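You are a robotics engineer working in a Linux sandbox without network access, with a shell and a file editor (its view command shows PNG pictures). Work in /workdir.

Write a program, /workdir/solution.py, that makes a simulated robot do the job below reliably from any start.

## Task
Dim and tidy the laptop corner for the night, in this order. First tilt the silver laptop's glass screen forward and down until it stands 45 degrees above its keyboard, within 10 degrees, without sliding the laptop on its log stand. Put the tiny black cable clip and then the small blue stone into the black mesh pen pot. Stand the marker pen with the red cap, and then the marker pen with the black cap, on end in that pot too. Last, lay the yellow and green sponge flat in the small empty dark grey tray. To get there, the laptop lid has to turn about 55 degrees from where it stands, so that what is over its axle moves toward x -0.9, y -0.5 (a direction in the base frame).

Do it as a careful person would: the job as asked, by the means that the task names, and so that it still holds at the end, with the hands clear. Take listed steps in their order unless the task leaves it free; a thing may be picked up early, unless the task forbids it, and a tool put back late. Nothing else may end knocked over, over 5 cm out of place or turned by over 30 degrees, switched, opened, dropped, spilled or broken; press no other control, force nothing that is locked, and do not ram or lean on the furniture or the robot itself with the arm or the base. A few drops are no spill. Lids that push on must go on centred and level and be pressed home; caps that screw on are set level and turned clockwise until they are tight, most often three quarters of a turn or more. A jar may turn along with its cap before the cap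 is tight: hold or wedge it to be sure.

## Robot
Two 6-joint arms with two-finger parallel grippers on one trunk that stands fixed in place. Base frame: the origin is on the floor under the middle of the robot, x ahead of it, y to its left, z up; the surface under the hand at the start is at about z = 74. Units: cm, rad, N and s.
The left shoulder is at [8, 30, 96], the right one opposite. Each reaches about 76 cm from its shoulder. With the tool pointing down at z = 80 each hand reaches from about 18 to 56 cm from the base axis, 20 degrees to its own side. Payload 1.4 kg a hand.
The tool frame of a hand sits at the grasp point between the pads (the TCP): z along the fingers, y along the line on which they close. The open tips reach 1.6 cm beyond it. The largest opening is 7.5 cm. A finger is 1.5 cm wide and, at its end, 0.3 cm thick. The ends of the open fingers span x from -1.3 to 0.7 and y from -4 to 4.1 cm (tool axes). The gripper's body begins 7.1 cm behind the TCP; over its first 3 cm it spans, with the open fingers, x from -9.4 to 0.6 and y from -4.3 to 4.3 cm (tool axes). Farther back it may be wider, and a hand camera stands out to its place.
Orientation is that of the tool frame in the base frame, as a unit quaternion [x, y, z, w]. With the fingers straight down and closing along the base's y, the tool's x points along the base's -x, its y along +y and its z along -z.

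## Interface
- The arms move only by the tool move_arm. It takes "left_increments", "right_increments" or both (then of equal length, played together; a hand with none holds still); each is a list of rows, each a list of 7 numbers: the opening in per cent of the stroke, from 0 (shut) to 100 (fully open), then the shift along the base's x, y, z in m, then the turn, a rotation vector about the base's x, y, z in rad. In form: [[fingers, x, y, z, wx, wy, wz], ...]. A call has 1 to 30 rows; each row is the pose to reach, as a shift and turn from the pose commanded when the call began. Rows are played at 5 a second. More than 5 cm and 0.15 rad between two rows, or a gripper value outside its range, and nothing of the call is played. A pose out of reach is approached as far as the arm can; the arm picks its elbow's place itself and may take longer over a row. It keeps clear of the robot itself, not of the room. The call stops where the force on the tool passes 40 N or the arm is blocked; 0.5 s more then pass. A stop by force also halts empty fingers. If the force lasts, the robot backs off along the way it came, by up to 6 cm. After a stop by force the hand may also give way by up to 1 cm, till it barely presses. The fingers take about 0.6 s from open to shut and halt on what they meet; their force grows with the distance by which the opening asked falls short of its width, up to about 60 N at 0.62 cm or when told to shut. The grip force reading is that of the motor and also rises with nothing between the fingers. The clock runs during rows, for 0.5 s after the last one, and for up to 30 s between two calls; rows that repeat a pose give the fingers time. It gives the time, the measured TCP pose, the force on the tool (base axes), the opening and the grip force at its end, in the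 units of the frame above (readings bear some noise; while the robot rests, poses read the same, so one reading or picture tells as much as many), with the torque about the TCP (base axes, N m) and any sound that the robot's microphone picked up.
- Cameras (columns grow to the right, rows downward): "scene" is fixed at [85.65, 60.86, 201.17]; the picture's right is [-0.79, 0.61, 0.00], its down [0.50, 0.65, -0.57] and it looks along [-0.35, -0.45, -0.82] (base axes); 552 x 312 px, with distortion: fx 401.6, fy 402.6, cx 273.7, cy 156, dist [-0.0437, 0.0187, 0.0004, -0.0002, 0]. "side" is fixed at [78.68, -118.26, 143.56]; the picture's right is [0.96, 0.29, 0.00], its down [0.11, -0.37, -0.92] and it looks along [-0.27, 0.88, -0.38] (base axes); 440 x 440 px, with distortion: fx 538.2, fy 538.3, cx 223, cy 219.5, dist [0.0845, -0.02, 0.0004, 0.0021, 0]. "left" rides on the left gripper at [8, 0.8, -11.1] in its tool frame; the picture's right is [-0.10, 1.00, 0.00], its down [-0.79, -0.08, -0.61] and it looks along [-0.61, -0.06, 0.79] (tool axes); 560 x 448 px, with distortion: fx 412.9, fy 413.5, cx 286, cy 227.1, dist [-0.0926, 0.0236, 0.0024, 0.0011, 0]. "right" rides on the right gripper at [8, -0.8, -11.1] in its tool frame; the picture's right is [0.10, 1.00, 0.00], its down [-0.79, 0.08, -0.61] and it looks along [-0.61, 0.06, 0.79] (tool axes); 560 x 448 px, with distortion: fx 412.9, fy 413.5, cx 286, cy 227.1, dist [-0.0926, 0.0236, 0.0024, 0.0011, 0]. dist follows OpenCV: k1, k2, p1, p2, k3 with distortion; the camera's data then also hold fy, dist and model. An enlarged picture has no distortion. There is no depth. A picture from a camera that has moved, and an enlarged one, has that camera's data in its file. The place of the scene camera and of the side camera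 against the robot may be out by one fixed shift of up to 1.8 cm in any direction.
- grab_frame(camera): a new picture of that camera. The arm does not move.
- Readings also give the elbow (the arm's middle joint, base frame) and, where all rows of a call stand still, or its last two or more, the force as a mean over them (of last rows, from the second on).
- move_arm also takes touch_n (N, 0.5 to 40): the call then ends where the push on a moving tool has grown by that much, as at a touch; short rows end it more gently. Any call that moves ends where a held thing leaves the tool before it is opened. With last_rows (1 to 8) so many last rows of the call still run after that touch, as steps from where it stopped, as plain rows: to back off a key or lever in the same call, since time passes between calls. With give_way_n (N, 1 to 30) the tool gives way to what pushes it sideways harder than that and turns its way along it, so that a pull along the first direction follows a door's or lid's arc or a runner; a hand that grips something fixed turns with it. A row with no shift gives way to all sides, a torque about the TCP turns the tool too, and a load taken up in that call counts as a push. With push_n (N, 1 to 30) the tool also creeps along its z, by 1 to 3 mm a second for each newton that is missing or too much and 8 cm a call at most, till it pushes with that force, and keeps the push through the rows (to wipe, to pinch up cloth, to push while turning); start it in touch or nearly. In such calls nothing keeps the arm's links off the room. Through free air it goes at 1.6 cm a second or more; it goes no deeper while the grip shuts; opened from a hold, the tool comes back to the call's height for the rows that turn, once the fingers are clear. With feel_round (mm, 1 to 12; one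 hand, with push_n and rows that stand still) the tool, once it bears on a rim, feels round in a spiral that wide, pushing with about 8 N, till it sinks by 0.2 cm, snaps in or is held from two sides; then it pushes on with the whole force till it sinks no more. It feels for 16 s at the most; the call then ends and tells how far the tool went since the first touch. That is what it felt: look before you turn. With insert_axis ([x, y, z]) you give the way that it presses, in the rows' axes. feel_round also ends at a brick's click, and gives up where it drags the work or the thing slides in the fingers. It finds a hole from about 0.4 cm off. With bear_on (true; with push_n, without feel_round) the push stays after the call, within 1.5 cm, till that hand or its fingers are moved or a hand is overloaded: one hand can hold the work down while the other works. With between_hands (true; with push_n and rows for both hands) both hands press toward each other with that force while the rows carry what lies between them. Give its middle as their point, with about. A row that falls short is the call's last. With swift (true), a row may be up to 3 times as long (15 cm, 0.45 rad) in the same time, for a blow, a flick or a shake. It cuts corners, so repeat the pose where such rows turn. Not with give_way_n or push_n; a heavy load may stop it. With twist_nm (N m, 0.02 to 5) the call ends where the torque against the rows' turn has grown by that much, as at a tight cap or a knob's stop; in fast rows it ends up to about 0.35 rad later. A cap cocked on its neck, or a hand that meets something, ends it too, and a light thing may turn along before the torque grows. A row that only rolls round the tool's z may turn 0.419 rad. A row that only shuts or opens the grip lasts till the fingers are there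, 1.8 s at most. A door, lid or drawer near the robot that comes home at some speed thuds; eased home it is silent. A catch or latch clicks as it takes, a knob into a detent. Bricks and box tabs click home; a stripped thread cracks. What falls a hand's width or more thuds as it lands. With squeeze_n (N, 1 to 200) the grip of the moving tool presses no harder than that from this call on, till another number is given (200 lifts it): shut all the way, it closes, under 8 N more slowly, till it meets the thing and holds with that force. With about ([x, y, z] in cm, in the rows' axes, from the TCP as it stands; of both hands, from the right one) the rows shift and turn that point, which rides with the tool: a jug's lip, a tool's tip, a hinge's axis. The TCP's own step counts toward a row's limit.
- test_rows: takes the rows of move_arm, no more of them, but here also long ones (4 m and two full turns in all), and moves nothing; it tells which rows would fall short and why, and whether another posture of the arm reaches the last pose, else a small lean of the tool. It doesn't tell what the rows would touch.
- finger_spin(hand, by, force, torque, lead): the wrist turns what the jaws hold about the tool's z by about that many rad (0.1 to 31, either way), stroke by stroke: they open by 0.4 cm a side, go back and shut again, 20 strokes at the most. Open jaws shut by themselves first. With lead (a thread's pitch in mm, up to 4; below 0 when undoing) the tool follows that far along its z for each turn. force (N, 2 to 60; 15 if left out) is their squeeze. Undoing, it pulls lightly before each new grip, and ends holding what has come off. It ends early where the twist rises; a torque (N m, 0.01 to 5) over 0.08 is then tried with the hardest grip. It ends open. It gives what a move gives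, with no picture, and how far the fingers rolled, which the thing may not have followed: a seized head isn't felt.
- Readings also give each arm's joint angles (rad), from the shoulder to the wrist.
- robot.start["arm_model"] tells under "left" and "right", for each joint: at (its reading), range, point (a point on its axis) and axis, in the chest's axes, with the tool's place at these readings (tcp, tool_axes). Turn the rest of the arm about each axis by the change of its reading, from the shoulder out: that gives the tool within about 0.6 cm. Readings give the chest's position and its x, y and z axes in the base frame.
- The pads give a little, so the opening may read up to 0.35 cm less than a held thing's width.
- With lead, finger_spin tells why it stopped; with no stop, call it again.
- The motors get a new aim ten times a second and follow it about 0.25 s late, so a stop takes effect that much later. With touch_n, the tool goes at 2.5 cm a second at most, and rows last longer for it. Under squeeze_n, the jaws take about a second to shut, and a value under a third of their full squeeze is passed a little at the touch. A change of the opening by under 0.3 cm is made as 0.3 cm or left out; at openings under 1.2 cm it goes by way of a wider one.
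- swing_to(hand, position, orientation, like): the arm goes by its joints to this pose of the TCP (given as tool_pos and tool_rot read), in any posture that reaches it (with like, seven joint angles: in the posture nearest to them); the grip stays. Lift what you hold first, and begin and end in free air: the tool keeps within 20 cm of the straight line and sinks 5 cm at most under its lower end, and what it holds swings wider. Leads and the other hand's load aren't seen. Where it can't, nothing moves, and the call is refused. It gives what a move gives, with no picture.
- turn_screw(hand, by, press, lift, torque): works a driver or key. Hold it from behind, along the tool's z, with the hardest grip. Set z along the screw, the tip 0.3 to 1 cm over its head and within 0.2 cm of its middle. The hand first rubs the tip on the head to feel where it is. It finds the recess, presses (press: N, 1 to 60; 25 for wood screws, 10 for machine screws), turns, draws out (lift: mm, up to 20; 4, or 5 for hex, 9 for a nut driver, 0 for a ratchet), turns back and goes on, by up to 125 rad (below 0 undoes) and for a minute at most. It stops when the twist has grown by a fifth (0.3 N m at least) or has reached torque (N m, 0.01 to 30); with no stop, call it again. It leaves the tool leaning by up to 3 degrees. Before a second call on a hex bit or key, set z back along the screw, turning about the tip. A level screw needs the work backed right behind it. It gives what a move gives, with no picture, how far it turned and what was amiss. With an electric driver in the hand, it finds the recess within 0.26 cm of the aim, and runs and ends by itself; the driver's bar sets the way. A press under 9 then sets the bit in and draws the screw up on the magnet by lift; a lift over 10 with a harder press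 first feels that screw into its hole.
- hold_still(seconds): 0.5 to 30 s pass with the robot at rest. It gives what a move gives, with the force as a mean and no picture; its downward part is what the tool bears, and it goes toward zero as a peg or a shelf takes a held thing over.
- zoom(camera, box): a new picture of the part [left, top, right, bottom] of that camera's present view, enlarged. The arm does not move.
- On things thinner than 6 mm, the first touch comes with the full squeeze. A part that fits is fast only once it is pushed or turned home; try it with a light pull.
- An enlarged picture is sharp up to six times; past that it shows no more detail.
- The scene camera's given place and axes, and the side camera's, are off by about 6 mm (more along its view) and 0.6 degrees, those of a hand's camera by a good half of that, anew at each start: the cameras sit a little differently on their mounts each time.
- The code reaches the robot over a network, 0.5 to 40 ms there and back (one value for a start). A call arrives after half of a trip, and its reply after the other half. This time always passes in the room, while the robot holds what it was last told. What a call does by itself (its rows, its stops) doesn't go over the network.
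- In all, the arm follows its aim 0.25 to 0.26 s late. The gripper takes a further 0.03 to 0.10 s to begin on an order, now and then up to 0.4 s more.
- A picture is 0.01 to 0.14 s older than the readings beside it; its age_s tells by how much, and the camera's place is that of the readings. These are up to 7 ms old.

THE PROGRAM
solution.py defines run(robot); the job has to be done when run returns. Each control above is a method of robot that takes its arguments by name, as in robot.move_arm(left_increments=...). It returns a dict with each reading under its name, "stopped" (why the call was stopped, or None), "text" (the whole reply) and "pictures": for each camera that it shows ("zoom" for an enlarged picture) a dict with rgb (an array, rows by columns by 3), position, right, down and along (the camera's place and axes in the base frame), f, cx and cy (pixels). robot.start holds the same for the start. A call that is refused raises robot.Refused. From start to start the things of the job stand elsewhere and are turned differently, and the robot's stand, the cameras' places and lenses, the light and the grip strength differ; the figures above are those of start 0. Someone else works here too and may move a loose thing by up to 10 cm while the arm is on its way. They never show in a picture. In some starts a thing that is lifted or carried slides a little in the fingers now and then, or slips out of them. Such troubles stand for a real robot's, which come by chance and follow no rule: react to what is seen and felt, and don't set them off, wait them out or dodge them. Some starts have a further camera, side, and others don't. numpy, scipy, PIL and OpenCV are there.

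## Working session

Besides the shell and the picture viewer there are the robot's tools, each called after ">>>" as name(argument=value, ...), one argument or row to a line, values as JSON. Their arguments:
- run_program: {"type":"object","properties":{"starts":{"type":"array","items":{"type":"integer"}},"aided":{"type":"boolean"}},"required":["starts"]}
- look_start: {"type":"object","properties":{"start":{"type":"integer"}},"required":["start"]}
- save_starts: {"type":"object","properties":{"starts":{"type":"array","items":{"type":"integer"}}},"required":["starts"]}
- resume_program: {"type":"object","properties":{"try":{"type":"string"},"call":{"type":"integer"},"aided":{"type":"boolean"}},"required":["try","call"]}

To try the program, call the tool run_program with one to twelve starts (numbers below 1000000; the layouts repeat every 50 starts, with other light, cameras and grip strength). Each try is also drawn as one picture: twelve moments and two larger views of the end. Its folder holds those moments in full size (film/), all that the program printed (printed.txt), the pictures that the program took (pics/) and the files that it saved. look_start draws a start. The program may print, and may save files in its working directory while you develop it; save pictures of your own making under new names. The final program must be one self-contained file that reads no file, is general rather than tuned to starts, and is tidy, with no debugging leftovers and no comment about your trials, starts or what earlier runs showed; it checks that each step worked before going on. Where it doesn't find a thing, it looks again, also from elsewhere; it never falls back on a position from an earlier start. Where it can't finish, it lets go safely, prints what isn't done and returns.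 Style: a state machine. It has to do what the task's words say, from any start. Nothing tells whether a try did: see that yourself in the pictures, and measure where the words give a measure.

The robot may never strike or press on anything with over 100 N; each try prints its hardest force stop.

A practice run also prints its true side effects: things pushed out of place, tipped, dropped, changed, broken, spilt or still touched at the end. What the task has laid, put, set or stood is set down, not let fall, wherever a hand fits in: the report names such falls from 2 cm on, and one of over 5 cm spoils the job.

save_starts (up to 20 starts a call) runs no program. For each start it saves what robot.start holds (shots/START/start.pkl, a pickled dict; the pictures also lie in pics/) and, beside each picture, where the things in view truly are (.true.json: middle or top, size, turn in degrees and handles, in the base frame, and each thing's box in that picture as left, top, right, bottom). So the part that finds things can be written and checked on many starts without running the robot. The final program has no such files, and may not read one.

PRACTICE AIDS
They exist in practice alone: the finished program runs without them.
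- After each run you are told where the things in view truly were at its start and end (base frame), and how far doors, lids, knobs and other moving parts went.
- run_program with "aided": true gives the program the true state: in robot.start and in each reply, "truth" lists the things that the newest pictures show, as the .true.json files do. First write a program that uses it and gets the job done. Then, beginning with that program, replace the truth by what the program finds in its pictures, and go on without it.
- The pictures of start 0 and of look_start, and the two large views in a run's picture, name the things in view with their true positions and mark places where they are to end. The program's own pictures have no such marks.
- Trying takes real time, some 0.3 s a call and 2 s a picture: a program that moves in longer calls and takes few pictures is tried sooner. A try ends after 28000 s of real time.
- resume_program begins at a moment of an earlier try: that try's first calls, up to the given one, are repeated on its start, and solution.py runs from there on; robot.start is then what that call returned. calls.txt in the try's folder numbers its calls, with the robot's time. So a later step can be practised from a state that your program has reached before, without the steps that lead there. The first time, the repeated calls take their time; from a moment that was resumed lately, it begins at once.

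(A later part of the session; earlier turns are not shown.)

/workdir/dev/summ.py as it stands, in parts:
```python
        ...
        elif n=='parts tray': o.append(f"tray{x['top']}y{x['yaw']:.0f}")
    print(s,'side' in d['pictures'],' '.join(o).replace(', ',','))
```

View /workdir/view/sc0.png

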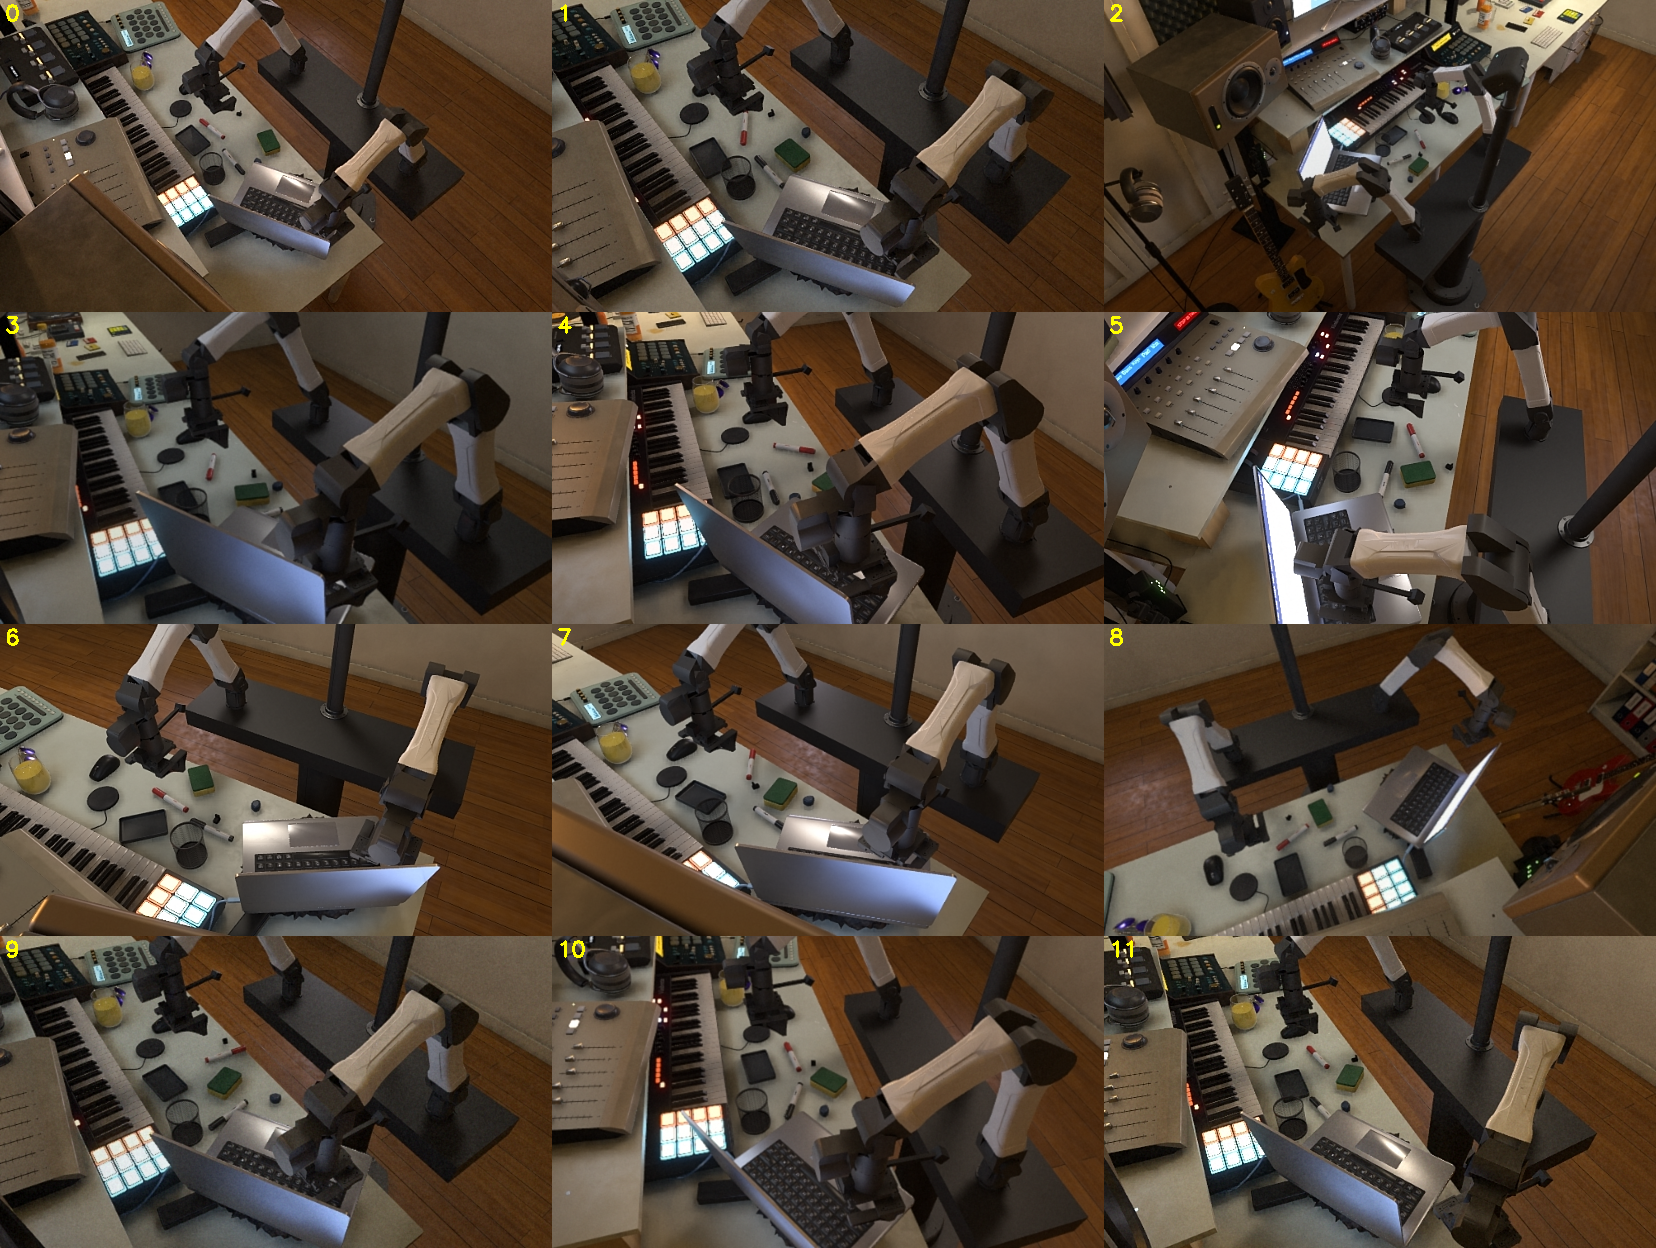

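```bash
cd /workdir; python3 - <<'E'
import pickle,cv2,numpy as np
for s in range(40):
    d=pickle.load(open(f'/workdir/shots/{s}/start.pkl','rb'))
    p=d['pictures']
    print(s,d['left_tool_pos'],d['left_tool_rot'],d['right_tool_pos'],[ (k,p[k]['rgb'].shape[:2],p[k]['f']) for k in p], p['scene']['position'],p['side']['position'], d['chest position'])
for cam,w,h in (('side',330,330),('right',400,320),('left',400,320)):
    ims=[]
    for s in range(0,20):
        d=pickle.load(open(f'/workdir/shots/{s}/start.pkl','rb'))
        im=d['pictures'][cam]['rgb'][:,:,::-1].copy()
        im=cv2.resize(im,(w,h))
        cv2.putText(im,str(s),(5,20),0,0.7,(0,255,255),2)
        ims.append(im)
    n=5 if cam=='side' else 4
    cv2.imwrite(f'/workdir/view/{cam}.png',np.vstack([np.hstack(ims[i:i+n]) for i in range(0,len(ims) if cam=='side' else 16,n)]))
E
```

```text
0 [39.8, 30.2, 88.59] [-0.001, 1.0, -0.002, 0.003] [39.74, -30.06, 88.45] [('scene', (312, 552), 401.6), ('right', (448, 560), 412.9), ('left', (448, 560), 412.9), ('side', (440, 440), 538.2)] [ 85.65  60.86 201.17] [  78.68 -118.26  143.56] [0.0, -0.01, 96.0]
1 [39.44, 29.86, 89.25] [0.005, 1.0, 0.001, -0.005] [39.88, -29.84, 88.42] [('scene', (312, 552), 401.6), ('right', (448, 560), 412.9), ('left', (448, 560), 412.9), ('side', (440, 440), 576.6)] [ 77.4   46.15 169.17] [  69.86 -123.94  135.67] [-0.01, 0.0, 96.02]
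2 [32.47, 53.93, 88.81] [-0.001, 1.0, 0.008, 0.001] [39.8, -29.93, 88.43] [('scene', (312, 552), 401.6), ('right', (448, 560), 412.9), ('left', (448, 560), 412.9), ('side', (440, 440), 378.7)] [-38.93 102.88 226.97] [ 81.54 -68.13 120.61] [0.0, 0.01, 96.0]
3 [39.72, 30.02, 88.6] [0.003, 1.0, 0.003, 0.001] [39.81, -30.05, 88.45] [('scene', (312, 552), 401.6), ('right', (448, 560), 412.9), ('left', (448, 560), 412.9), ('side', (440, 440), 587.9)] [ 72.63  65.05 146.96] [  70.2  -168.54  127.35] [-0.01, 0.01, 95.99]
4 [39.91, 29.95, 88.67] [0.005, 1.0, 0.003, 0.005] [39.76, -29.77, 88.58] [('scene', (312, 552), 401.6), ('right', (448, 560), 412.9), ('left', (448, 560), 412.9), ('side', (440, 440), 556.4)] [ 65.68  69.96 150.22] [-33.35 -88.6  153.34] [-0.01, -0.0, 96.02]
5 [39.73, 30.29, 88.66] [0.0, 1.0, 0.003, 0.001] [39.84, -29.77, 88.56] [('scene', (312, 552), 401.6), ('right', (448, 560), 412.9), ('left', (448, 560), 412.9), ('side', (440, 440), 579.0)] [ 33.69  53.86 175.65] [  99.28 -100.53  149.07] [0.02, 0.02, 95.99]
6 [39.72, 29.8, 88.57] [0.005, 1.0, -0.001, 0.002] [39.74, -30.1, 88.44] [('scene', (312, 552), 401.6), ('right', (448, 560), 412.9), ('left', (448, 560), 412.9), ('side', (440, 440), 438.1)] [ 96.05  30.02 166.34] [ 88.51 -81.17 117.94] [-0.01, 0.0, 96.0]
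7 [39.67, 29.99, 88.55] [0.004, 1.0, 0.002, 0.0] [39.8, -30.06, 88.45] [('scene', (312, 552), 401.6), ('right', (448, 560), 412.9), ('left', (448, 560), 412.9), ('side', (440, 440), 390.1)] [ 90.22  50.57 156.18] [ 67.99 -86.74 119.35] [0.01, -0.02, 96.01]
8 [32.81, 53.64, 88.73] [0.0, 1.0, 0.008, 0.002] [39.42, -30.14, 88.41] [('scene', (312, 552), 310.6), ('right', (448, 560), 412.9), ('left', (448, 560), 412.9), ('side', (440, 440), 360.0)] [ 89.3   -8.57 180.98] [ 93.1  -61.72 129.58] [0.01, 0.01, 95.99]
9 [39.81, 29.96, 88.59] [0.004, 1.0, 0.003, 0.003] [39.9, -29.97, 88.46] [('scene', (312, 552), 401.6), ('right', (448, 560), 412.9), ('left', (448, 560), 412.9), ('side', (440, 440), 528.3)] [ 75.61  59.67 159.33] [102.19 -98.33 149.93] [0.0, -0.01, 96.0]
10 [30.61, 30.04, 88.48] [0.0, 1.0, -0.004, 0.002] [39.73, -29.98, 88.45] [('scene', (312, 552), 401.6), ('right', (448, 560), 412.9), ('left', (448, 560), 412.9), ('side', (440, 440), 363.7)] [ 52.69  65.71 160.38] [ 84.02 -69.82 133.74] [0.0, -0.02, 95.99]
11 [33.56, 52.83, 88.84] [-0.001, 1.0, 0.008, 0.003] [39.8, -29.76, 88.54] [('scene', (312, 552), 401.6), ('right', (448, 560), 412.9), ('left', (448, 560), 412.9), ('side', (440, 440), 557.2)] [ 68.91  76.75 160.91] [  68.21 -114.66  134.33] [-0.0, 0.01, 96.0]
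12 [40.0, 30.04, 88.87] [0.004, 1.0, 0.004, 0.003] [39.81, -29.71, 88.41] [('scene', (312, 552), 401.6), ('right', (448, 560), 412.9), ('left', (448, 560), 412.9), ('side', (440, 440), 556.9)] [100.8   21.8  168.95] [  63.86 -121.15  139.77] [0.01, 0.0, 96.01]
13 [39.7, 30.15, 88.71] [0.002, 1.0, 0.003, 0.0] [39.82, -29.97, 88.57] [('scene', (312, 552), 401.6), ('right', (448, 560), 412.9), ('left', (448, 560), 412.9), ('side', (440, 440), 587.9)] [ 42.44  53.13 178.27] [  63.58 -125.89  121.2 ] [-0.0, 0.01, 96.0]
14 [39.75, 30.3, 88.58] [0.0, 1.0, 0.004, 0.001] [40.01, -30.05, 88.62] [('scene', (312, 552), 401.6), ('right', (448, 560), 412.9), ('left', (448, 560), 412.9), ('side', (440, 440), 413.8)] [104.52  19.29 167.49] [ 92.31 -75.66 129.74] [0.02, 0.01, 95.99]
15 [39.63, 29.93, 88.46] [0.005, 1.0, 0.004, -0.001] [39.75, -30.09, 88.43] [('scene', (312, 552), 249.0), ('right', (448, 560), 412.9), ('left', (448, 560), 412.9), ('side', (440, 440), 583.2)] [ 87.53 -72.59 149.34] [  73.9  -127.33  129.11] [-0.0, -0.0, 96.0]
16 [39.7, 30.07, 88.61] [-0.001, 1.0, -0.004, 0.002] [39.94, -30.25, 88.48] [('scene', (312, 552), 401.6), ('right', (448, 560), 412.9), ('left', (448, 560), 412.9), ('side', (440, 440), 425.1)] [ 84.33  71.7  193.39] [ 68.18 -85.01 116.91] [0.0, 0.01, 95.99]
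17 [39.39, 30.31, 89.13] [-0.001, 1.0, 0.004, -0.007] [39.54, -30.05, 88.45] [('scene', (312, 552), 378.7), ('right', (448, 560), 412.9), ('left', (448, 560), 412.9), ('side', (440, 440), 587.9)] [103.31 -86.69 170.67] [  92.15 -151.12  147.73] [-0.0, 0.01, 95.99]
18 [39.76, 30.02, 88.54] [0.001, 1.0, -0.003, 0.002] [39.75, -30.05, 88.41] [('scene', (312, 552), 401.6), ('right', (448, 560), 412.9), ('left', (448, 560), 412.9), ('side', (440, 440), 587.9)] [ 78.18  38.2  173.12] [  57.88 -118.24  136.79] [-0.0, 0.01, 96.02]
19 [31.71, 54.7, 88.73] [-0.002, 1.0, 0.007, 0.002] [39.75, -30.21, 88.44] [('scene', (312, 552), 372.3), ('right', (448, 560), 412.9), ('left', (448, 560), 412.9), ('side', (440, 440), 402.4)] [118.56   2.4  160.  ] [ 97.01 -56.81 140.3 ] [0.01, -0.0, 96.02]
20 [39.77, 29.71, 88.56] [0.005, 1.0, -0.003, 0.002] [39.69, -29.76, 88.44] [('scene', (312, 552), 401.6), ('right', (448, 560), 412.9), ('left', (448, 560), 412.9), ('side', (440, 440), 540.2)] [ 92.31  29.69 168.38] [  51.94 -122.91  151.25] [0.0, 0.01, 96.0]
21 [30.68, 30.24, 88.53] [-0.001, 1.0, 0.003, 0.004] [39.72, -29.77, 88.44] [('scene', (312, 552), 401.6), ('right', (448, 560), 412.9), ('left', (448, 560), 412.9), ('side', (440, 440), 372.8)] [ 93.02  32.48 160.62] [ 59.47 -81.87 130.81] [-0.0, 0.01, 95.99]
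22 [39.7, 30.34, 88.49] [-0.001, 1.0, 0.004, 0.0] [39.74, -30.3, 88.34] [('scene', (312, 552), 401.6), ('right', (448, 560), 412.9), ('left', (448, 560), 412.9), ('side', (440, 440), 542.9)] [110.76  40.2  194.98] [ 104.72 -107.46  150.36] [-0.01, -0.0, 96.0]
23 [32.95, 53.48, 88.75] [-0.002, 1.0, 0.008, 0.001] [39.71, -29.79, 88.46] [('scene', (312, 552), 292.6), ('right', (448, 560), 412.9), ('left', (448, 560), 412.9), ('side', (440, 440), 366.9)] [ 94.3  -14.6  174.88] [ 93.26 -62.07 126.01] [0.0, -0.02, 96.0]
24 [39.78, 30.27, 88.58] [0.0, 1.0, 0.003, 0.002] [39.7, -29.91, 88.42] [('scene', (312, 552), 401.6), ('right', (448, 560), 412.9), ('left', (448, 560), 412.9), ('side', (440, 440), 550.2)] [ 27.79  56.81 170.97] [  87.79 -105.92  145.38] [-0.0, 0.01, 96.0]
25 [30.53, 29.99, 88.45] [0.004, 1.0, 0.003, 0.001] [39.38, -30.18, 88.44] [('scene', (312, 552), 401.6), ('right', (448, 560), 412.9), ('left', (448, 560), 412.9), ('side', (440, 440), 587.9)] [ 94.73  27.26 161.61] [  57.4  -126.45  132.55] [0.0, -0.0, 96.01]
26 [39.69, 30.03, 88.5] [0.004, 1.0, 0.004, 0.0] [39.77, -29.76, 88.43] [('scene', (312, 552), 401.6), ('right', (448, 560), 412.9), ('left', (448, 560), 412.9), ('side', (440, 440), 396.2)] [ 99.57  37.6  161.3 ] [104.13 -66.8  123.38] [0.01, -0.0, 95.98]
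27 [39.68, 30.09, 88.51] [0.0, 1.0, -0.003, -0.001] [39.74, -29.97, 88.45] [('scene', (312, 552), 401.6), ('right', (448, 560), 412.9), ('left', (448, 560), 412.9), ('side', (440, 440), 367.9)] [  2.28  48.5  174.09] [ 98.18 -68.32 126.2 ] [-0.01, 0.01, 96.0]
28 [39.37, 30.25, 89.02] [0.0, 1.0, 0.003, -0.007] [39.81, -30.0, 88.41] [('scene', (312, 552), 401.6), ('right', (448, 560), 412.9), ('left', (448, 560), 412.9), ('side', (440, 440), 395.3)] [ 93.73  27.15 174.04] [ 92.73 -64.09 139.48] [0.02, 0.03, 96.01]
29 [39.79, 30.29, 88.41] [0.0, 1.0, 0.004, 0.003] [39.38, -30.06, 88.47] [('scene', (312, 552), 401.6), ('right', (448, 560), 412.9), ('left', (448, 560), 412.9), ('side', (440, 440), 377.5)] [ 40.92  54.77 177.67] [ 94.32 -76.69 120.69] [-0.0, -0.0, 96.02]
30 [39.74, 29.88, 88.62] [0.004, 1.0, -0.001, 0.001] [39.95, -29.99, 88.6] [('scene', (312, 552), 401.6), ('right', (448, 560), 412.9), ('left', (448, 560), 412.9), ('side', (440, 440), 370.9)] [ 69.47  69.7  151.48] [ 80.75 -87.1  128.71] [0.0, -0.01, 96.0]
31 [32.8, 53.58, 88.89] [-0.001, 1.0, 0.004, 0.003] [39.84, -29.74, 88.58] [('scene', (312, 552), 253.5), ('right', (448, 560), 412.9), ('left', (448, 560), 412.9), ('side', (440, 440), 587.9)] [ 91.76 -48.45 161.1 ] [ -35.21 -101.45  135.69] [-0.02, -0.0, 96.0]
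32 [39.81, 29.96, 88.55] [0.005, 1.0, 0.004, 0.004] [39.7, -29.82, 88.44] [('scene', (312, 552), 401.6), ('right', (448, 560), 412.9), ('left', (448, 560), 412.9), ('side', (440, 440), 363.6)] [ 92.4   35.89 165.18] [ 71.22 -80.01 137.57] [0.0, 0.01, 96.02]
33 [39.38, 30.27, 89.06] [0.0, 1.0, 0.003, -0.006] [39.75, -30.24, 88.45] [('scene', (312, 552), 401.6), ('right', (448, 560), 412.9), ('left', (448, 560), 412.9), ('side', (440, 440), 415.8)] [ 93.7   36.27 170.51] [ 97.02 -72.12 127.3 ] [-0.02, 0.0, 95.99]
34 [39.41, 30.11, 89.14] [-0.001, 1.0, -0.004, -0.005] [39.8, -30.19, 88.42] [('scene', (312, 552), 401.6), ('right', (448, 560), 412.9), ('left', (448, 560), 412.9), ('side', (440, 440), 587.9)] [ 83.88  36.46 172.78] [  60.88 -165.86  132.84] [0.0, -0.0, 96.0]
35 [39.87, 30.02, 88.58] [0.004, 1.0, 0.004, 0.004] [39.83, -30.06, 88.46] [('scene', (312, 552), 401.6), ('right', (448, 560), 412.9), ('left', (448, 560), 412.9), ('side', (440, 440), 435.2)] [ 38.4   51.4  173.45] [ 96.21 -73.98 130.9 ] [0.01, 0.01, 96.0]
36 [39.81, 30.07, 88.61] [0.003, 1.0, 0.003, 0.003] [39.82, -30.09, 88.48] [('scene', (312, 552), 391.3), ('right', (448, 560), 412.9), ('left', (448, 560), 412.9), ('side', (440, 440), 587.9)] [ 19.02  46.77 172.79] [  68.75 -124.57  126.89] [0.0, 0.0, 96.0]
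37 [30.67, 29.79, 88.42] [0.005, 1.0, -0.003, 0.003] [39.89, -29.97, 88.42] [('scene', (312, 552), 401.6), ('right', (448, 560), 412.9), ('left', (448, 560), 412.9), ('side', (440, 440), 587.9)] [ 86.9   45.81 158.12] [ 100.71 -140.76  167.21] [-0.0, -0.0, 96.0]
38 [39.95, 29.94, 88.62] [0.005, 1.0, 0.003, 0.005] [39.73, -30.01, 88.53] [('scene', (312, 552), 401.6), ('right', (448, 560), 412.9), ('left', (448, 560), 412.9), ('side', (440, 440), 412.2)] [100.04  37.87 160.15] [ 97.47 -65.13 139.13] [0.0, 0.01, 95.99]
39 [39.76, 29.83, 88.53] [0.003, 1.0, -0.003, 0.001] [39.69, -30.03, 88.47] [('scene', (312, 552), 401.6), ('right', (448, 560), 412.9), ('left', (448, 560), 412.9), ('side', (440, 440), 587.9)] [ 96.53  33.13 163.32] [ -18.08 -118.27  131.23] [0.01, 0.01, 96.02]
```

View /workdir/view/side.png

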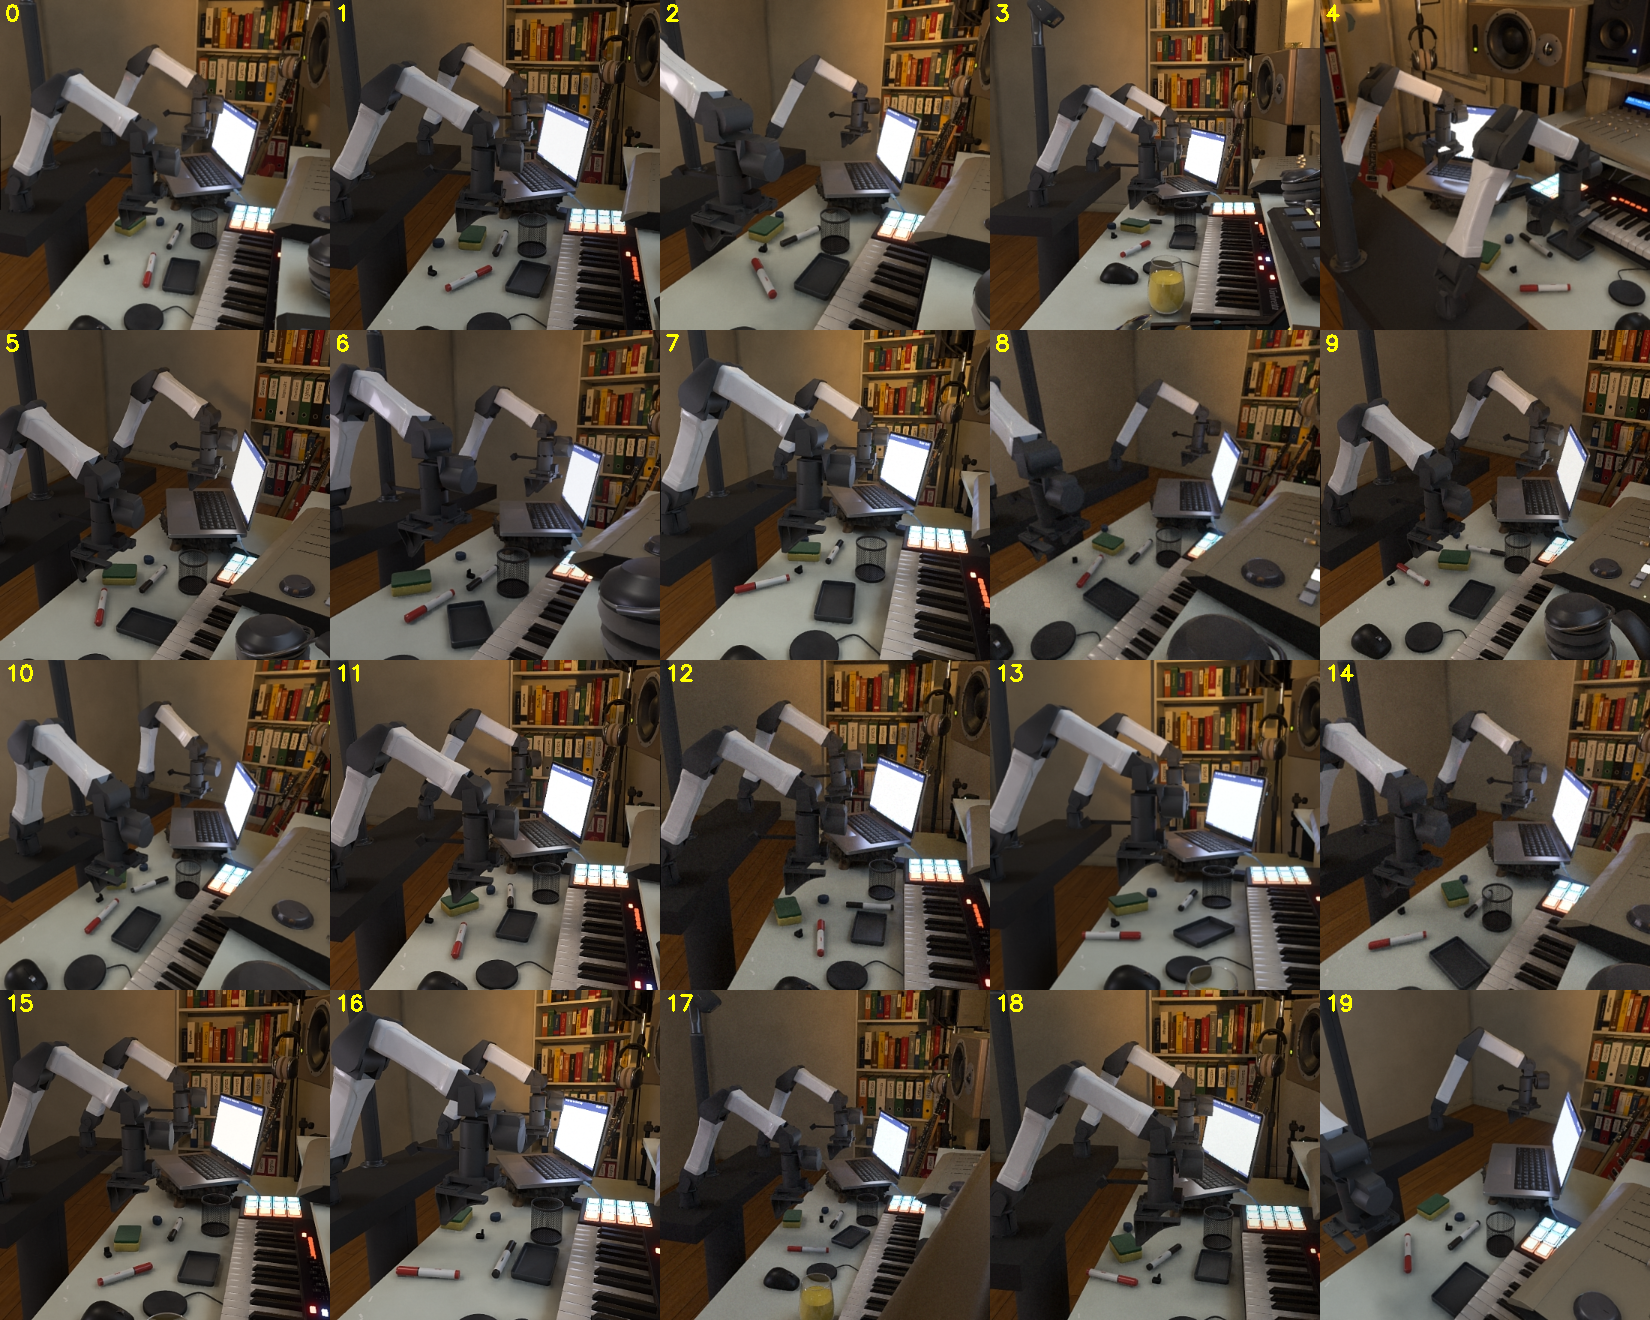

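View /workdir/view/right.png

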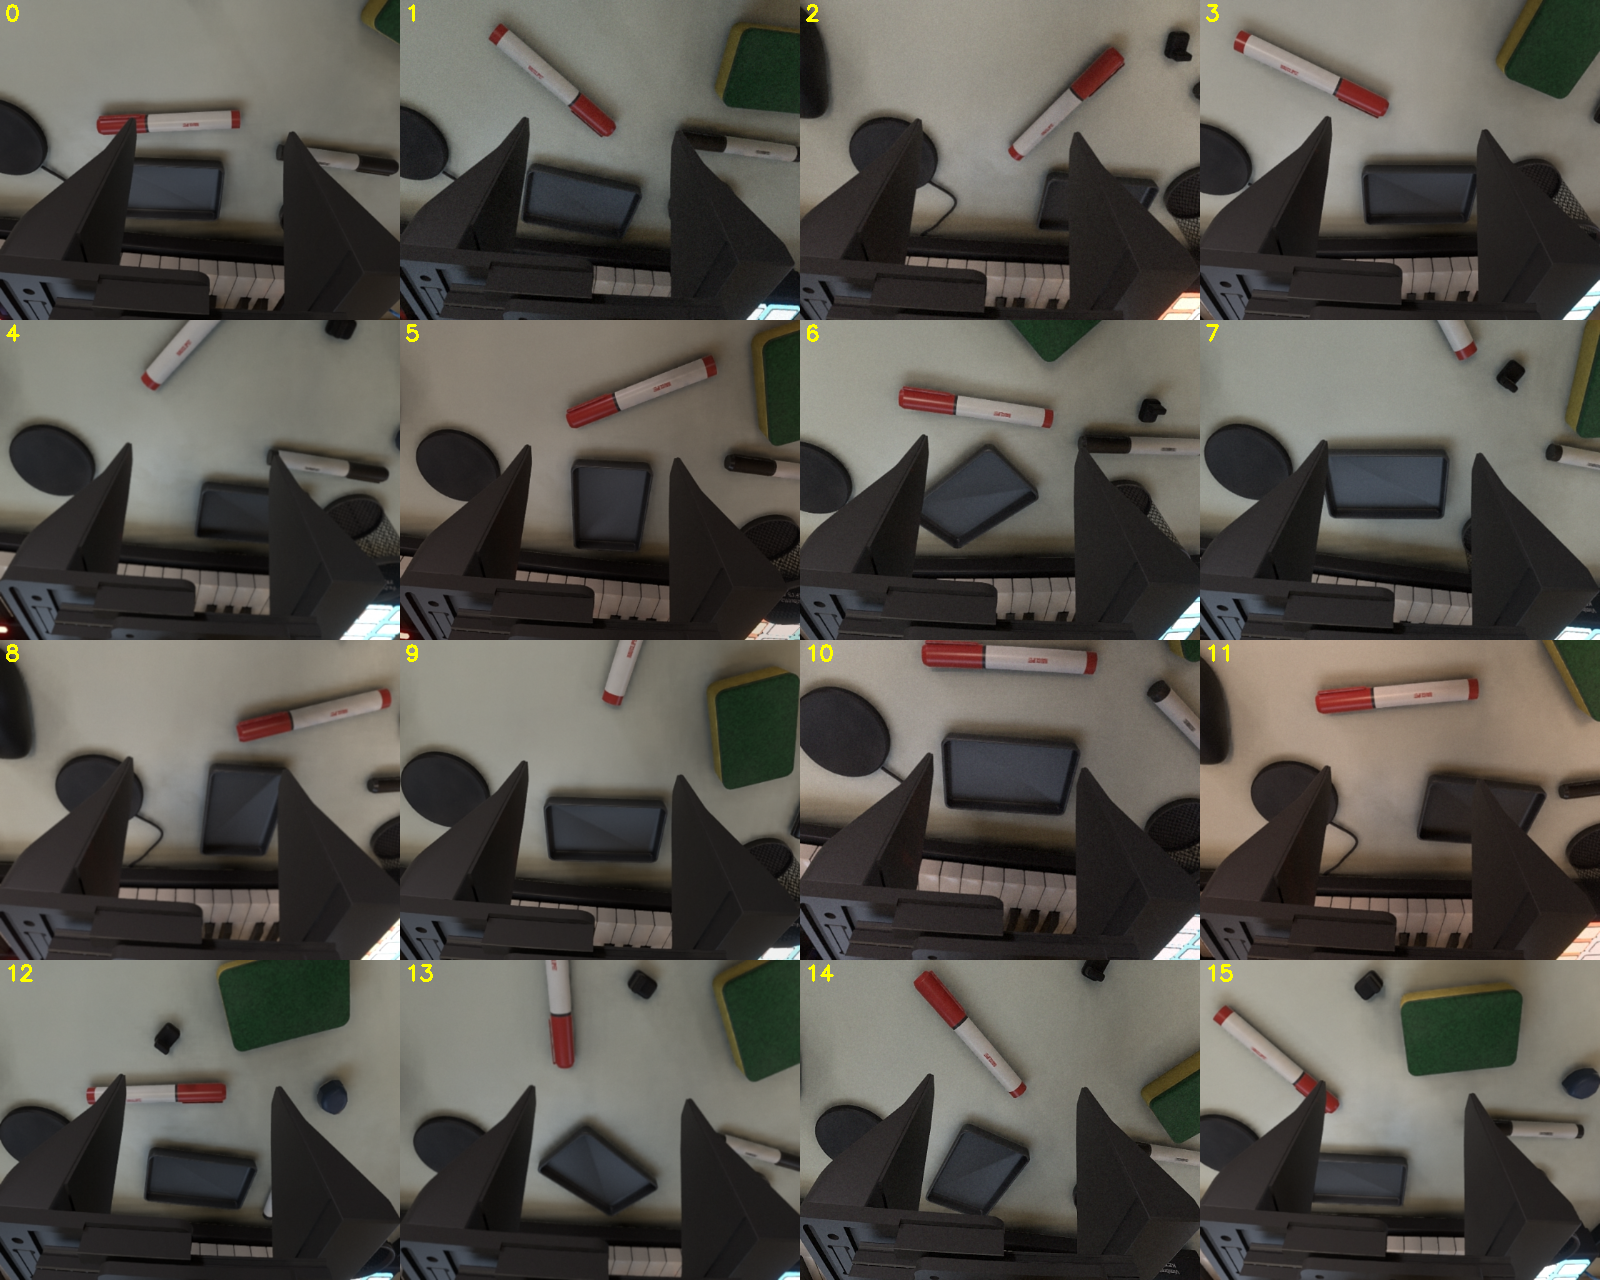

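```bash
cd /workdir; cat > dev/e0.py <<'E'
import json,pickle,numpy as np,cv2
def proj(p,P):
    R=np.array([p['right'],p['down'],p['along']])
    c=(np.atleast_2d(P)-p['position'])@R.T
    K=np.array([[p['f'],0,p['cx']],[0,p.get('fy',p['f']),p['cy']],[0,0,1]])
    return cv2.projectPoints(c,np.zeros(3),np.zeros(3),K,np.array(p.get('dist',np.zeros(5)),float))[0][:,0]
for s in range(24):
    d=pickle.load(open(f'shots/{s}/start.pkl','rb'))
    o=[]
    for cam in ('right','scene','side'):
        t=json.load(open(f'shots/{s}/pics/000_{cam}.true.json'))['things']
        for x in t:
            if 'box' in x and x['name'] in(('marker pen','cable clip') if cam=='right' else ('cable clip',)):
                b=x['box']; 
                if min(b)<0 or b[2]>559: continue
                u=proj(d['pictures'][cam],np.array(x['centre']))[0]
                o.append(f"{cam}:{x['name'][:4]} ({(b[0]+b[2])/2-u[0]:.0f},{(b[1]+b[3])/2-u[1]:.0f})")
    print(s,*o)
E
python3 dev/e0.py
cat > solution.py <<'E'
import numpy as np, time, pickle
from scipy.spatial.transform import Rotation as Rot
def show(r):
    print({k:v for k,v in r.items() if k not in('pictures','text','truth','arm_model')}, list(r.get('pictures',{})), 'truth' in r)
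def run(robot):
    t=time.time()
    r=robot.move_arm(right_increments=[[100,0,0,0.02*i,0,0,0] for i in range(1,4)]); show(r); print(r['text']); print(time.time()-t)
    r=robot.test_rows(right_increments=[[100,0.3,0,0,0,0,0]]); print(r)
    r=robot.zoom(camera='side',box=[130,130,270,300]); show(r); print({k:v for k,v in r['pictures']['zoom'].items() if k!='rgb'}, r['pictures']['zoom']['rgb'].shape); print(time.time()-t)
    r=robot.move_arm(right_increments=[[30,0,0,0,0,0,0]]*3); show(r)
    r=robot.zoom(camera='side',box=[130,130,270,300])
    r=robot.move_arm(right_increments=[[30,0,0,0,0,0,0.14*i] for i in range(1,12)]); show(r)
    r=robot.zoom(camera='side',box=[130,130,270,300])
    r=robot.zoom(camera='scene',box=[160,90,320,210]);print({k:v for k,v in r['pictures']['zoom'].items() if k!='rgb'}, r['pictures']['zoom']['rgb'].shape)
    r=robot.grab_frame(camera='right'); show(r)
    r=robot.zoom(camera='right',box=[0,0,560,448]);print({k:v for k,v in r['pictures']['zoom'].items() if k!='rgb'}, r['pictures']['zoom']['rgb'].shape)
    r=robot.hold_still(seconds=0.5); show(r)
    print(time.time()-t)
E
```

```text
0 right:mark (1,-5) right:mark (-3,4) scene:cabl (4,-5) side:cabl (4,-1)
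1 right:mark (-6,-1) scene:cabl (1,-2) side:cabl (2,-1)
2 right:cabl (-8,-4) right:mark (1,-8) side:cabl (-5,2)
3 right:mark (-15,1) scene:cabl (3,-0) side:cabl (0,-2)
4 right:mark (-8,-1) scene:cabl (-1,-1) side:cabl (-2,3)
5 right:mark (14,8) scene:cabl (-6,-9) side:cabl (-4,1)
6 right:cabl (-4,-19) right:mark (-10,-1) scene:cabl (0,-1) side:cabl (-2,-5)
7 right:cabl (2,19) scene:cabl (-1,7) side:cabl (1,-1)
8 right:mark (-0,-20) scene:cabl (0,-3) side:cabl (-1,-3)
9 scene:cabl (-4,-1) side:cabl (1,-7)
10 right:mark (4,-8) scene:cabl (-3,-4) side:cabl (-0,-4)
11 right:mark (-7,11) scene:cabl (4,-1) side:cabl (-5,-2)
12 right:cabl (-10,-1) right:mark (-15,-3) right:mark (-42,36) scene:cabl (-0,-2) side:cabl (-4,-5)
13 right:cabl (-3,7) scene:cabl (4,-0) side:cabl (-0,-1)
14 right:mark (-5,1) scene:cabl (-1,2) side:cabl (-3,5)
15 right:cabl (-8,3) right:mark (-9,-5) right:mark (13,-4) scene:cabl (-1,-0) side:cabl (-3,-2)
16 right:mark (15,11) scene:cabl (2,-2) side:cabl (-2,-4)
17 right:mark (0,-17) scene:cabl (-2,1) side:cabl (4,0)
18 right:cabl (-6,3) right:mark (-6,1) scene:cabl (-0,2) side:cabl (6,-1)
19 right:mark (4,-15) scene:cabl (-5,0) side:cabl (-3,0)
20 right:mark (11,-6) scene:cabl (-6,1) side:cabl (3,-1)
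21 scene:cabl (3,2) side:cabl (1,-5)
22 right:mark (23,-3) scene:cabl (2,-3) side:cabl (-8,2)
23 right:cabl (4,-10) right:mark (10,-35) scene:cabl (-4,-1) side:cabl (-1,-1)
```

>>> run_program(
  starts=[0],
  aided=true,
)

```text
start 0: the program ran to its end; ended at 7 s after 11 calls; force stops 0; side effects: none; picture: runs/004_start0/film.png
truly, at the start (base frame, cm): laptop lid middle [59.0, 22.9, 95.8], turned to 100.1 degrees (shut 0.0, open 125.0); cable clip middle [33.7, -32.7, 75.1], turned 128.0 degrees; pen pot middle [57.4, -14.1, 78.9], turned 97.0 degrees; blue stone middle [41.6, -8.6, 75.2], turned 84.0 degrees; marker pen middle [46.5, -32.9, 74.9], turned -79.0 degrees; pen pot top [57.4, -14.1, 74.4], turned 97.0 degrees; marker pen middle [48.6, -14.6, 74.9], turned 90.0 degrees; sponge middle [33.1, -13.3, 75.6]; parts tray top [55.6, -32.6, 74.3], turned -84.0 degrees; laptop control key middle [39.7, 27.0, 84.2], slid to -0.0 (shut 0.0, open 0.2); laptop caps key middle [43.5, 29.2, 84.2], slid to -0.0 (shut 0.0, open 0.2); laptop shift key middle [42.1, 27.1, 84.2], slid to -0.0 (shut 0.0, open 0.2); laptop function key middle [40.8, 25.1, 84.2], slid to -0.0 (shut 0.0, open 0.2); laptop tab key middle [45.3, 30.2, 84.2], slid to -0.0 (shut 0.0, open 0.2); laptop a key middle [44.6, 27.3, 84.2], slid to -0.0 (shut 0.0, open 0.2); laptop q key middle [46.4, 28.3, 84.2], slid to -0.0 (shut 0.0, open 0.2)
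truly, at the end (base frame, cm): laptop lid middle [59.0, 22.9, 95.8], turned to 100.1 degrees (shut 0.0, open 125.0); cable clip middle [33.7, -32.7, 75.1], turned 128.0 degrees; pen pot middle [57.4, -14.1, 78.9], turned 97.0 degrees; blue stone middle [41.6, -8.6, 75.2], turned 84.0 degrees; marker pen middle [46.5, -32.9, 74.9], turned -79.0 degrees; pen pot top [57.4, -14.1, 74.4], turned 97.0 degrees; marker pen middle [48.6, -14.6, 74.9], turned 90.0 degrees; sponge middle [33.1, -13.3, 75.6]; parts tray top [55.6, -32.6, 74.3], turned -84.0 degrees; laptop control key middle [39.7, 27.0, 84.2], slid to -0.0 (shut 0.0, open 0.2); laptop caps key middle [43.5, 29.2, 84.2], slid to -0.0 (shut 0.0, open 0.2); laptop shift key middle [42.1, 27.1, 84.2], slid to -0.0 (shut 0.0, open 0.2); laptop function key middle [40.8, 25.1, 84.2], slid to -0.0 (shut 0.0, open 0.2); laptop tab key middle [45.3, 30.2, 84.2], slid to -0.0 (shut 0.0, open 0.2); laptop a key middle [44.6, 27.3, 84.2], slid to -0.0 (shut 0.0, open 0.2); laptop q key middle [46.4, 28.3, 84.2], slid to -0.0 (shut 0.0, open 0.2)
truly, parts that move: laptop lid turns from 0 (shut) to 125 (open) degrees: 100.1 at the start, 100.1 to 100.1 on the way, 100.1 at the end; laptop control key slides from 0 (shut) to 2 (open) mm: -0 at the start, -0 to -0 on the way, -0 at the end; laptop caps key slides from 0 (shut) to 2 (open) mm: -0 at the start, -0 to -0 on the way, -0 at the end; laptop shift key slides from 0 (shut) to 2 (open) mm: -0 at the start, -0 to -0 on the way, -0 at the end; laptop function key slides from 0 (shut) to 2 (open) mm: -0 at the start, -0 to -0 on the way, -0 at the end; laptop tab key slides from 0 (shut) to 2 (open) mm: -0 at the start, -0 to -0 on the way, -0 at the end; laptop a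 key slides from 0 (shut) to 2 (open) mm: -0 at the start, -0 to -0 on the way, -0 at the end; laptop q key slides from 0 (shut) to 2 (open) mm: -0 at the start, -0 to -0 on the way, -0 at the end
.003], 'right_elbow': [19.11, -30.0, 120.0], "right joints allow a turn about the tool's z of": [2.094, -2.094], 'chest position': [0.0, -0.01, 96.0], 'chest axes': [[1.0, 0.0, 0.0], [0.0, 1.0, 0.0], [0.0, 0.0, 1.0]]} [] True
{'stopped': None, 'time': 5.7, 'left_tool_pos': [39.8, 30.22, 88.59], 'left_tool_rot': [-0.001, 1.0, -0.002, 0.003], 'left_ft_force': [-0.2, -0.9, 0.3], 'left_ft_torque': [0.0, 0.01, -0.07], 'left_width': 7.5, 'left_finger_force': 0.1, 'left_joint angles': [-0.007, 0.464, 0.0, 1.627, 1.045, 1.567, -0.005], 'left_elbow': [19.8, 30.1, 119.59], 'right_tool_pos': [39.76, -30.09, 94.28], 'right_tool_rot': [-0.693, 0.721, 0.005, -0.004], 'right_ft_force': [5.7, 0.3, 1.0], 'right_ft_torque': [-0.02, 0.07, -0.08], 'right_width': 2.22, 'right_finger_force': 0.0, 'right_joint angles': [0.124, 0.286, 0.0, 1.646, 1.222, 1.567, -1.408], 'right_elbow': [15.4, -28.79, 121.31], "right joints allow a turn about the tool's z of": [3.665, -0.524], 'chest position': [0.0, -0.01, 96.0], 'chest axes': [[1.0, 0.0, 0.0], [0.0, 1.0, 0.0], [0.0, 0.0, 1.0]]} [] True
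{'position': array([ 85.65,  60.86, 201.17]), 'right': array([-0.7925,  0.6098,  0.    ]), 'down': array([ 0.5022,  0.6526, -0.5673]), 'along': array([-0.346 , -0.4496, -0.8235]), 'f': 1050.8, 'cx': 364.7, 'cy': 173.0, 'age_s': 0.079} (315, 552, 3)
{'stopped': None, 'taken': ''} ['right'] True
{'position': array([ 40.31, -38.18, 105.41]), 'right': array([-0.9982, -0.0584,  0.0133]), 'down': array([-0.038 ,  0.7877,  0.6149]), 'along': array([-0.0464,  0.6133, -0.7884]), 'f': 384.3, 'cx': 287.2, 'cy': 227.5, 'age_s': 0.014} (445, 560, 3)
{'stopped': None, 'time': 6.9, 'left_tool_pos': [39.8, 30.22, 88.59], 'left_tool_rot': [-0.001, 1.0, -0.002, 0.003], 'left_ft_force': [0.4, -0.3, 0.7], 'left_mean force': [-0.05, 0.03, 0.02], 'left_ft_torque': [0.02, 0.02, 0.01], 'left_width': 7.5, 'left_finger_force': 0.1, 'left_joint angles': [-0.007, 0.464, 0.0, 1.627, 1.045, 1.567, -0.005], 'left_elbow': [19.8, 30.1, 119.59], 'right_tool_pos': [39.75, -30.07, 94.27], 'right_tool_rot': [-0.693, 0.721, 0.005, -0.004], 'right_ft_force': [4.0, 0.9, 0.2], 'right_mean force': [3.98, 0.1, 1.11], 'right_ft_torque': [-0.01, 0.02, -0.04], 'right_width': 2.22, 'right_finger_force': 0.1, 'right_joint angles': [0.126, 0.286, 0.0, 1.646, 1.222, 1.567, -1.407], 'right_elbow': [15.4, -28.79, 121.31], 'chest position': [0.0, -0.01, 96.0], 'chest axes': [[1.0, 0.0, 0.0], [0.0, 1.0, 0.0], [0.0, 0.0, 1.0]]} [] True
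11.4402756690979
```

```bash
cd /workdir; ls runs/004_start0 runs/004_start0/pics runs/004_start0/film; cat runs/004_start0/calls.txt | cut -c1-200; head -c 3500 runs/004_start0/printed.txt | tail -c 2600; python3 - <<'E'
import cv2,glob,numpy as np
fs=sorted(glob.glob('/workdir/runs/004_start0/pics/*zoom.png'))
ims=[cv2.imread(f) for f in fs[:3]]
print([i.shape for i in ims])
im=np.hstack(ims).astype(float)/255
cv2.imwrite('/workdir/view/a.png',cv2.resize((im**0.6*255).astype('uint8'),None,fx=1.3,fy=1.3))
E
```

```text
runs/004_start0:
calls.txt
film
film.png
pics
printed.txt
solution.py

runs/004_start0/film:
00_0s.png
01_0s.png
02_0s.png
03_6s.png
04_6s.png
05_6s.png
06_6s.png
07_6s.png
08_6s.png
09_7s.png
10_7s.png
11_7s.png

runs/004_start0/pics:
000_left.json
000_left.png
000_right.json
000_right.png
000_scene.json
000_scene.png
000_side.json
000_side.png
003_zoom.json
003_zoom.png
005_zoom.json
005_zoom.png
008_zoom.json
008_zoom.png
009_zoom.json
009_zoom.png
010_right.json
010_right.png
011_zoom.json
011_zoom.png
1 1.2 s move_arm
2 1.3 s test_rows
3 1.3 s zoom
4 2.9 s move_arm
5 2.9 s zoom
6 5.7 s move_arm
7 5.7 s zoom
8 5.8 s zoom
9 5.8 s grab_frame
10 5.9 s zoom
11 6.9 s hold_still
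ol_rot: [-0.001, 1.0, -0.002, 0.003]
left_ft_force: [1.5, -0.7, 0.8]
left_ft_torque: [0.01, 0.0, -0.02]
left_width: 7.5
left_finger_force: 0.1
left_joint angles: [-0.007, 0.464, 0.0, 1.627, 1.045, 1.567, -0.005]
left_elbow: [19.8, 30.1, 119.59]
right_tool_pos: [39.47, -30.05, 93.73]
right_tool_rot: [0.0, 1.0, 0.003, -0.007]
right_ft_force: [1.5, 0.0, -2.5]
right_ft_torque: [-0.01, -0.02, -0.02]
right_width: 7.5
right_finger_force: 0.0
right_joint angles: [-0.003, 0.433, 0.0, 1.468, 1.255, 1.564, -0.003]
right_elbow: [19.1, -30.11, 120.0]
right joints allow a turn about the tool's z of: [2.094, -2.094]
chest position: [0.0, -0.01, 96.0]
chest axes: [[1.0, 0.0, 0.0], [0.0, 1.0, 0.0], [0.0, 0.0, 1.0]]
1.2757480144500732
{'stopped': None, 'text': 'right hand would fall short: row 1 (row 1: joint 4 at its end (1 is at the shoulder); short by 21.2 cm and 0.0 rad; no clear posture reaches the last pose from here)', 'right hand would fall short': 'row 1 (row 1: joint 4 at its end (1 is at the shoulder); short by 21.2 cm and 0.0 rad; no clear posture reaches the last pose from here)', 'truth': [{'name': 'laptop lid', 'centre': [59.0, 22.9, 95.8], 'handles': [[60.7, 23.9, 106.6]], 'moves': 'turns', 'axis': [-0.5, 0.87, 0.0], 'pivot': [57.3, 22.0, 84.7], 'now': 100.1, 'shut_open': [0.0, 125.0]}, {'name': 'cable clip', 'centre': [33.7, -32.7, 75.1], 'size': [2.2, 1.6, 2.3], 'yaw': 128.0, 'tilt': 0, 'foot_top_z': [74.0, 76.3]}, {'name': 'pen pot', 'centre': [57.4, -14.1, 78.9], 'size': [8.0, 8.0, 9.8], 'yaw': 97.0, 'tilt': 0, 'foot_top_z': [74.0, 83.8]}, {'name': 'blue stone', 'centre': [41.6, -8.6, 75.2], 'size': [3.4, 2.8, 2.4], 'yaw': 84.0, 'tilt': 0, 'foot_top_z': [74.0, 76.4]}, {'name': 'marker pen', 'centre': [46.5, -32.9, 74.9], 'size': [13.5, 2.0, 1.8], 'yaw': -79.0, 'tilt':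 0, 'foot_top_z': [74.0, 75.8]}, {'name': 'pen pot', 'top': [57.4, -14.1, 74.4], 'size': [5.5, 5.5], 'yaw': 97.0}, {'name': 'marker pen', 'centre': [48.6, -14.6, 74.9], 'size': [13.5, 2.0, 1.8], 'yaw': 90.0, 'tilt': 0, 'foot_top_z': [74.0, 75.8]}, {'name': 'sponge', 'centre': [33.1, -13.3, 75.6], 'corners': [[37.2, -9.8, 74.3], [31.4, -8.2, 74.3], [29.0, -16.8, 76.9], [34.8, -18.4, 74.3]], 'top_z': 77.2}, {'name': 'parts tray', 'top': [55.6, -32.6, 74.3], 'size': [12.0, 7.6], 'yaw': -84.0}, {'name': 'laptop control key', 'centre': [39.7, 27.0, 84.2], 'handles': [[39.7, 27.0, 84.3]], 'moves': 'slides', 'axis': [0.0, 0.0, -1.0], 'now': -0.0, 'shut_open': [0.0, 0.2]}, {'name': 'laptop caps key', 'centre': [43.5, 29.2, 84.2], 'handles': [[43.5, 29.2, 84.3]], 'moves': 'slides', 'axis': [0.0, 0.[(440, 440, 3), (440, 440, 3), (440, 440, 3)]
```

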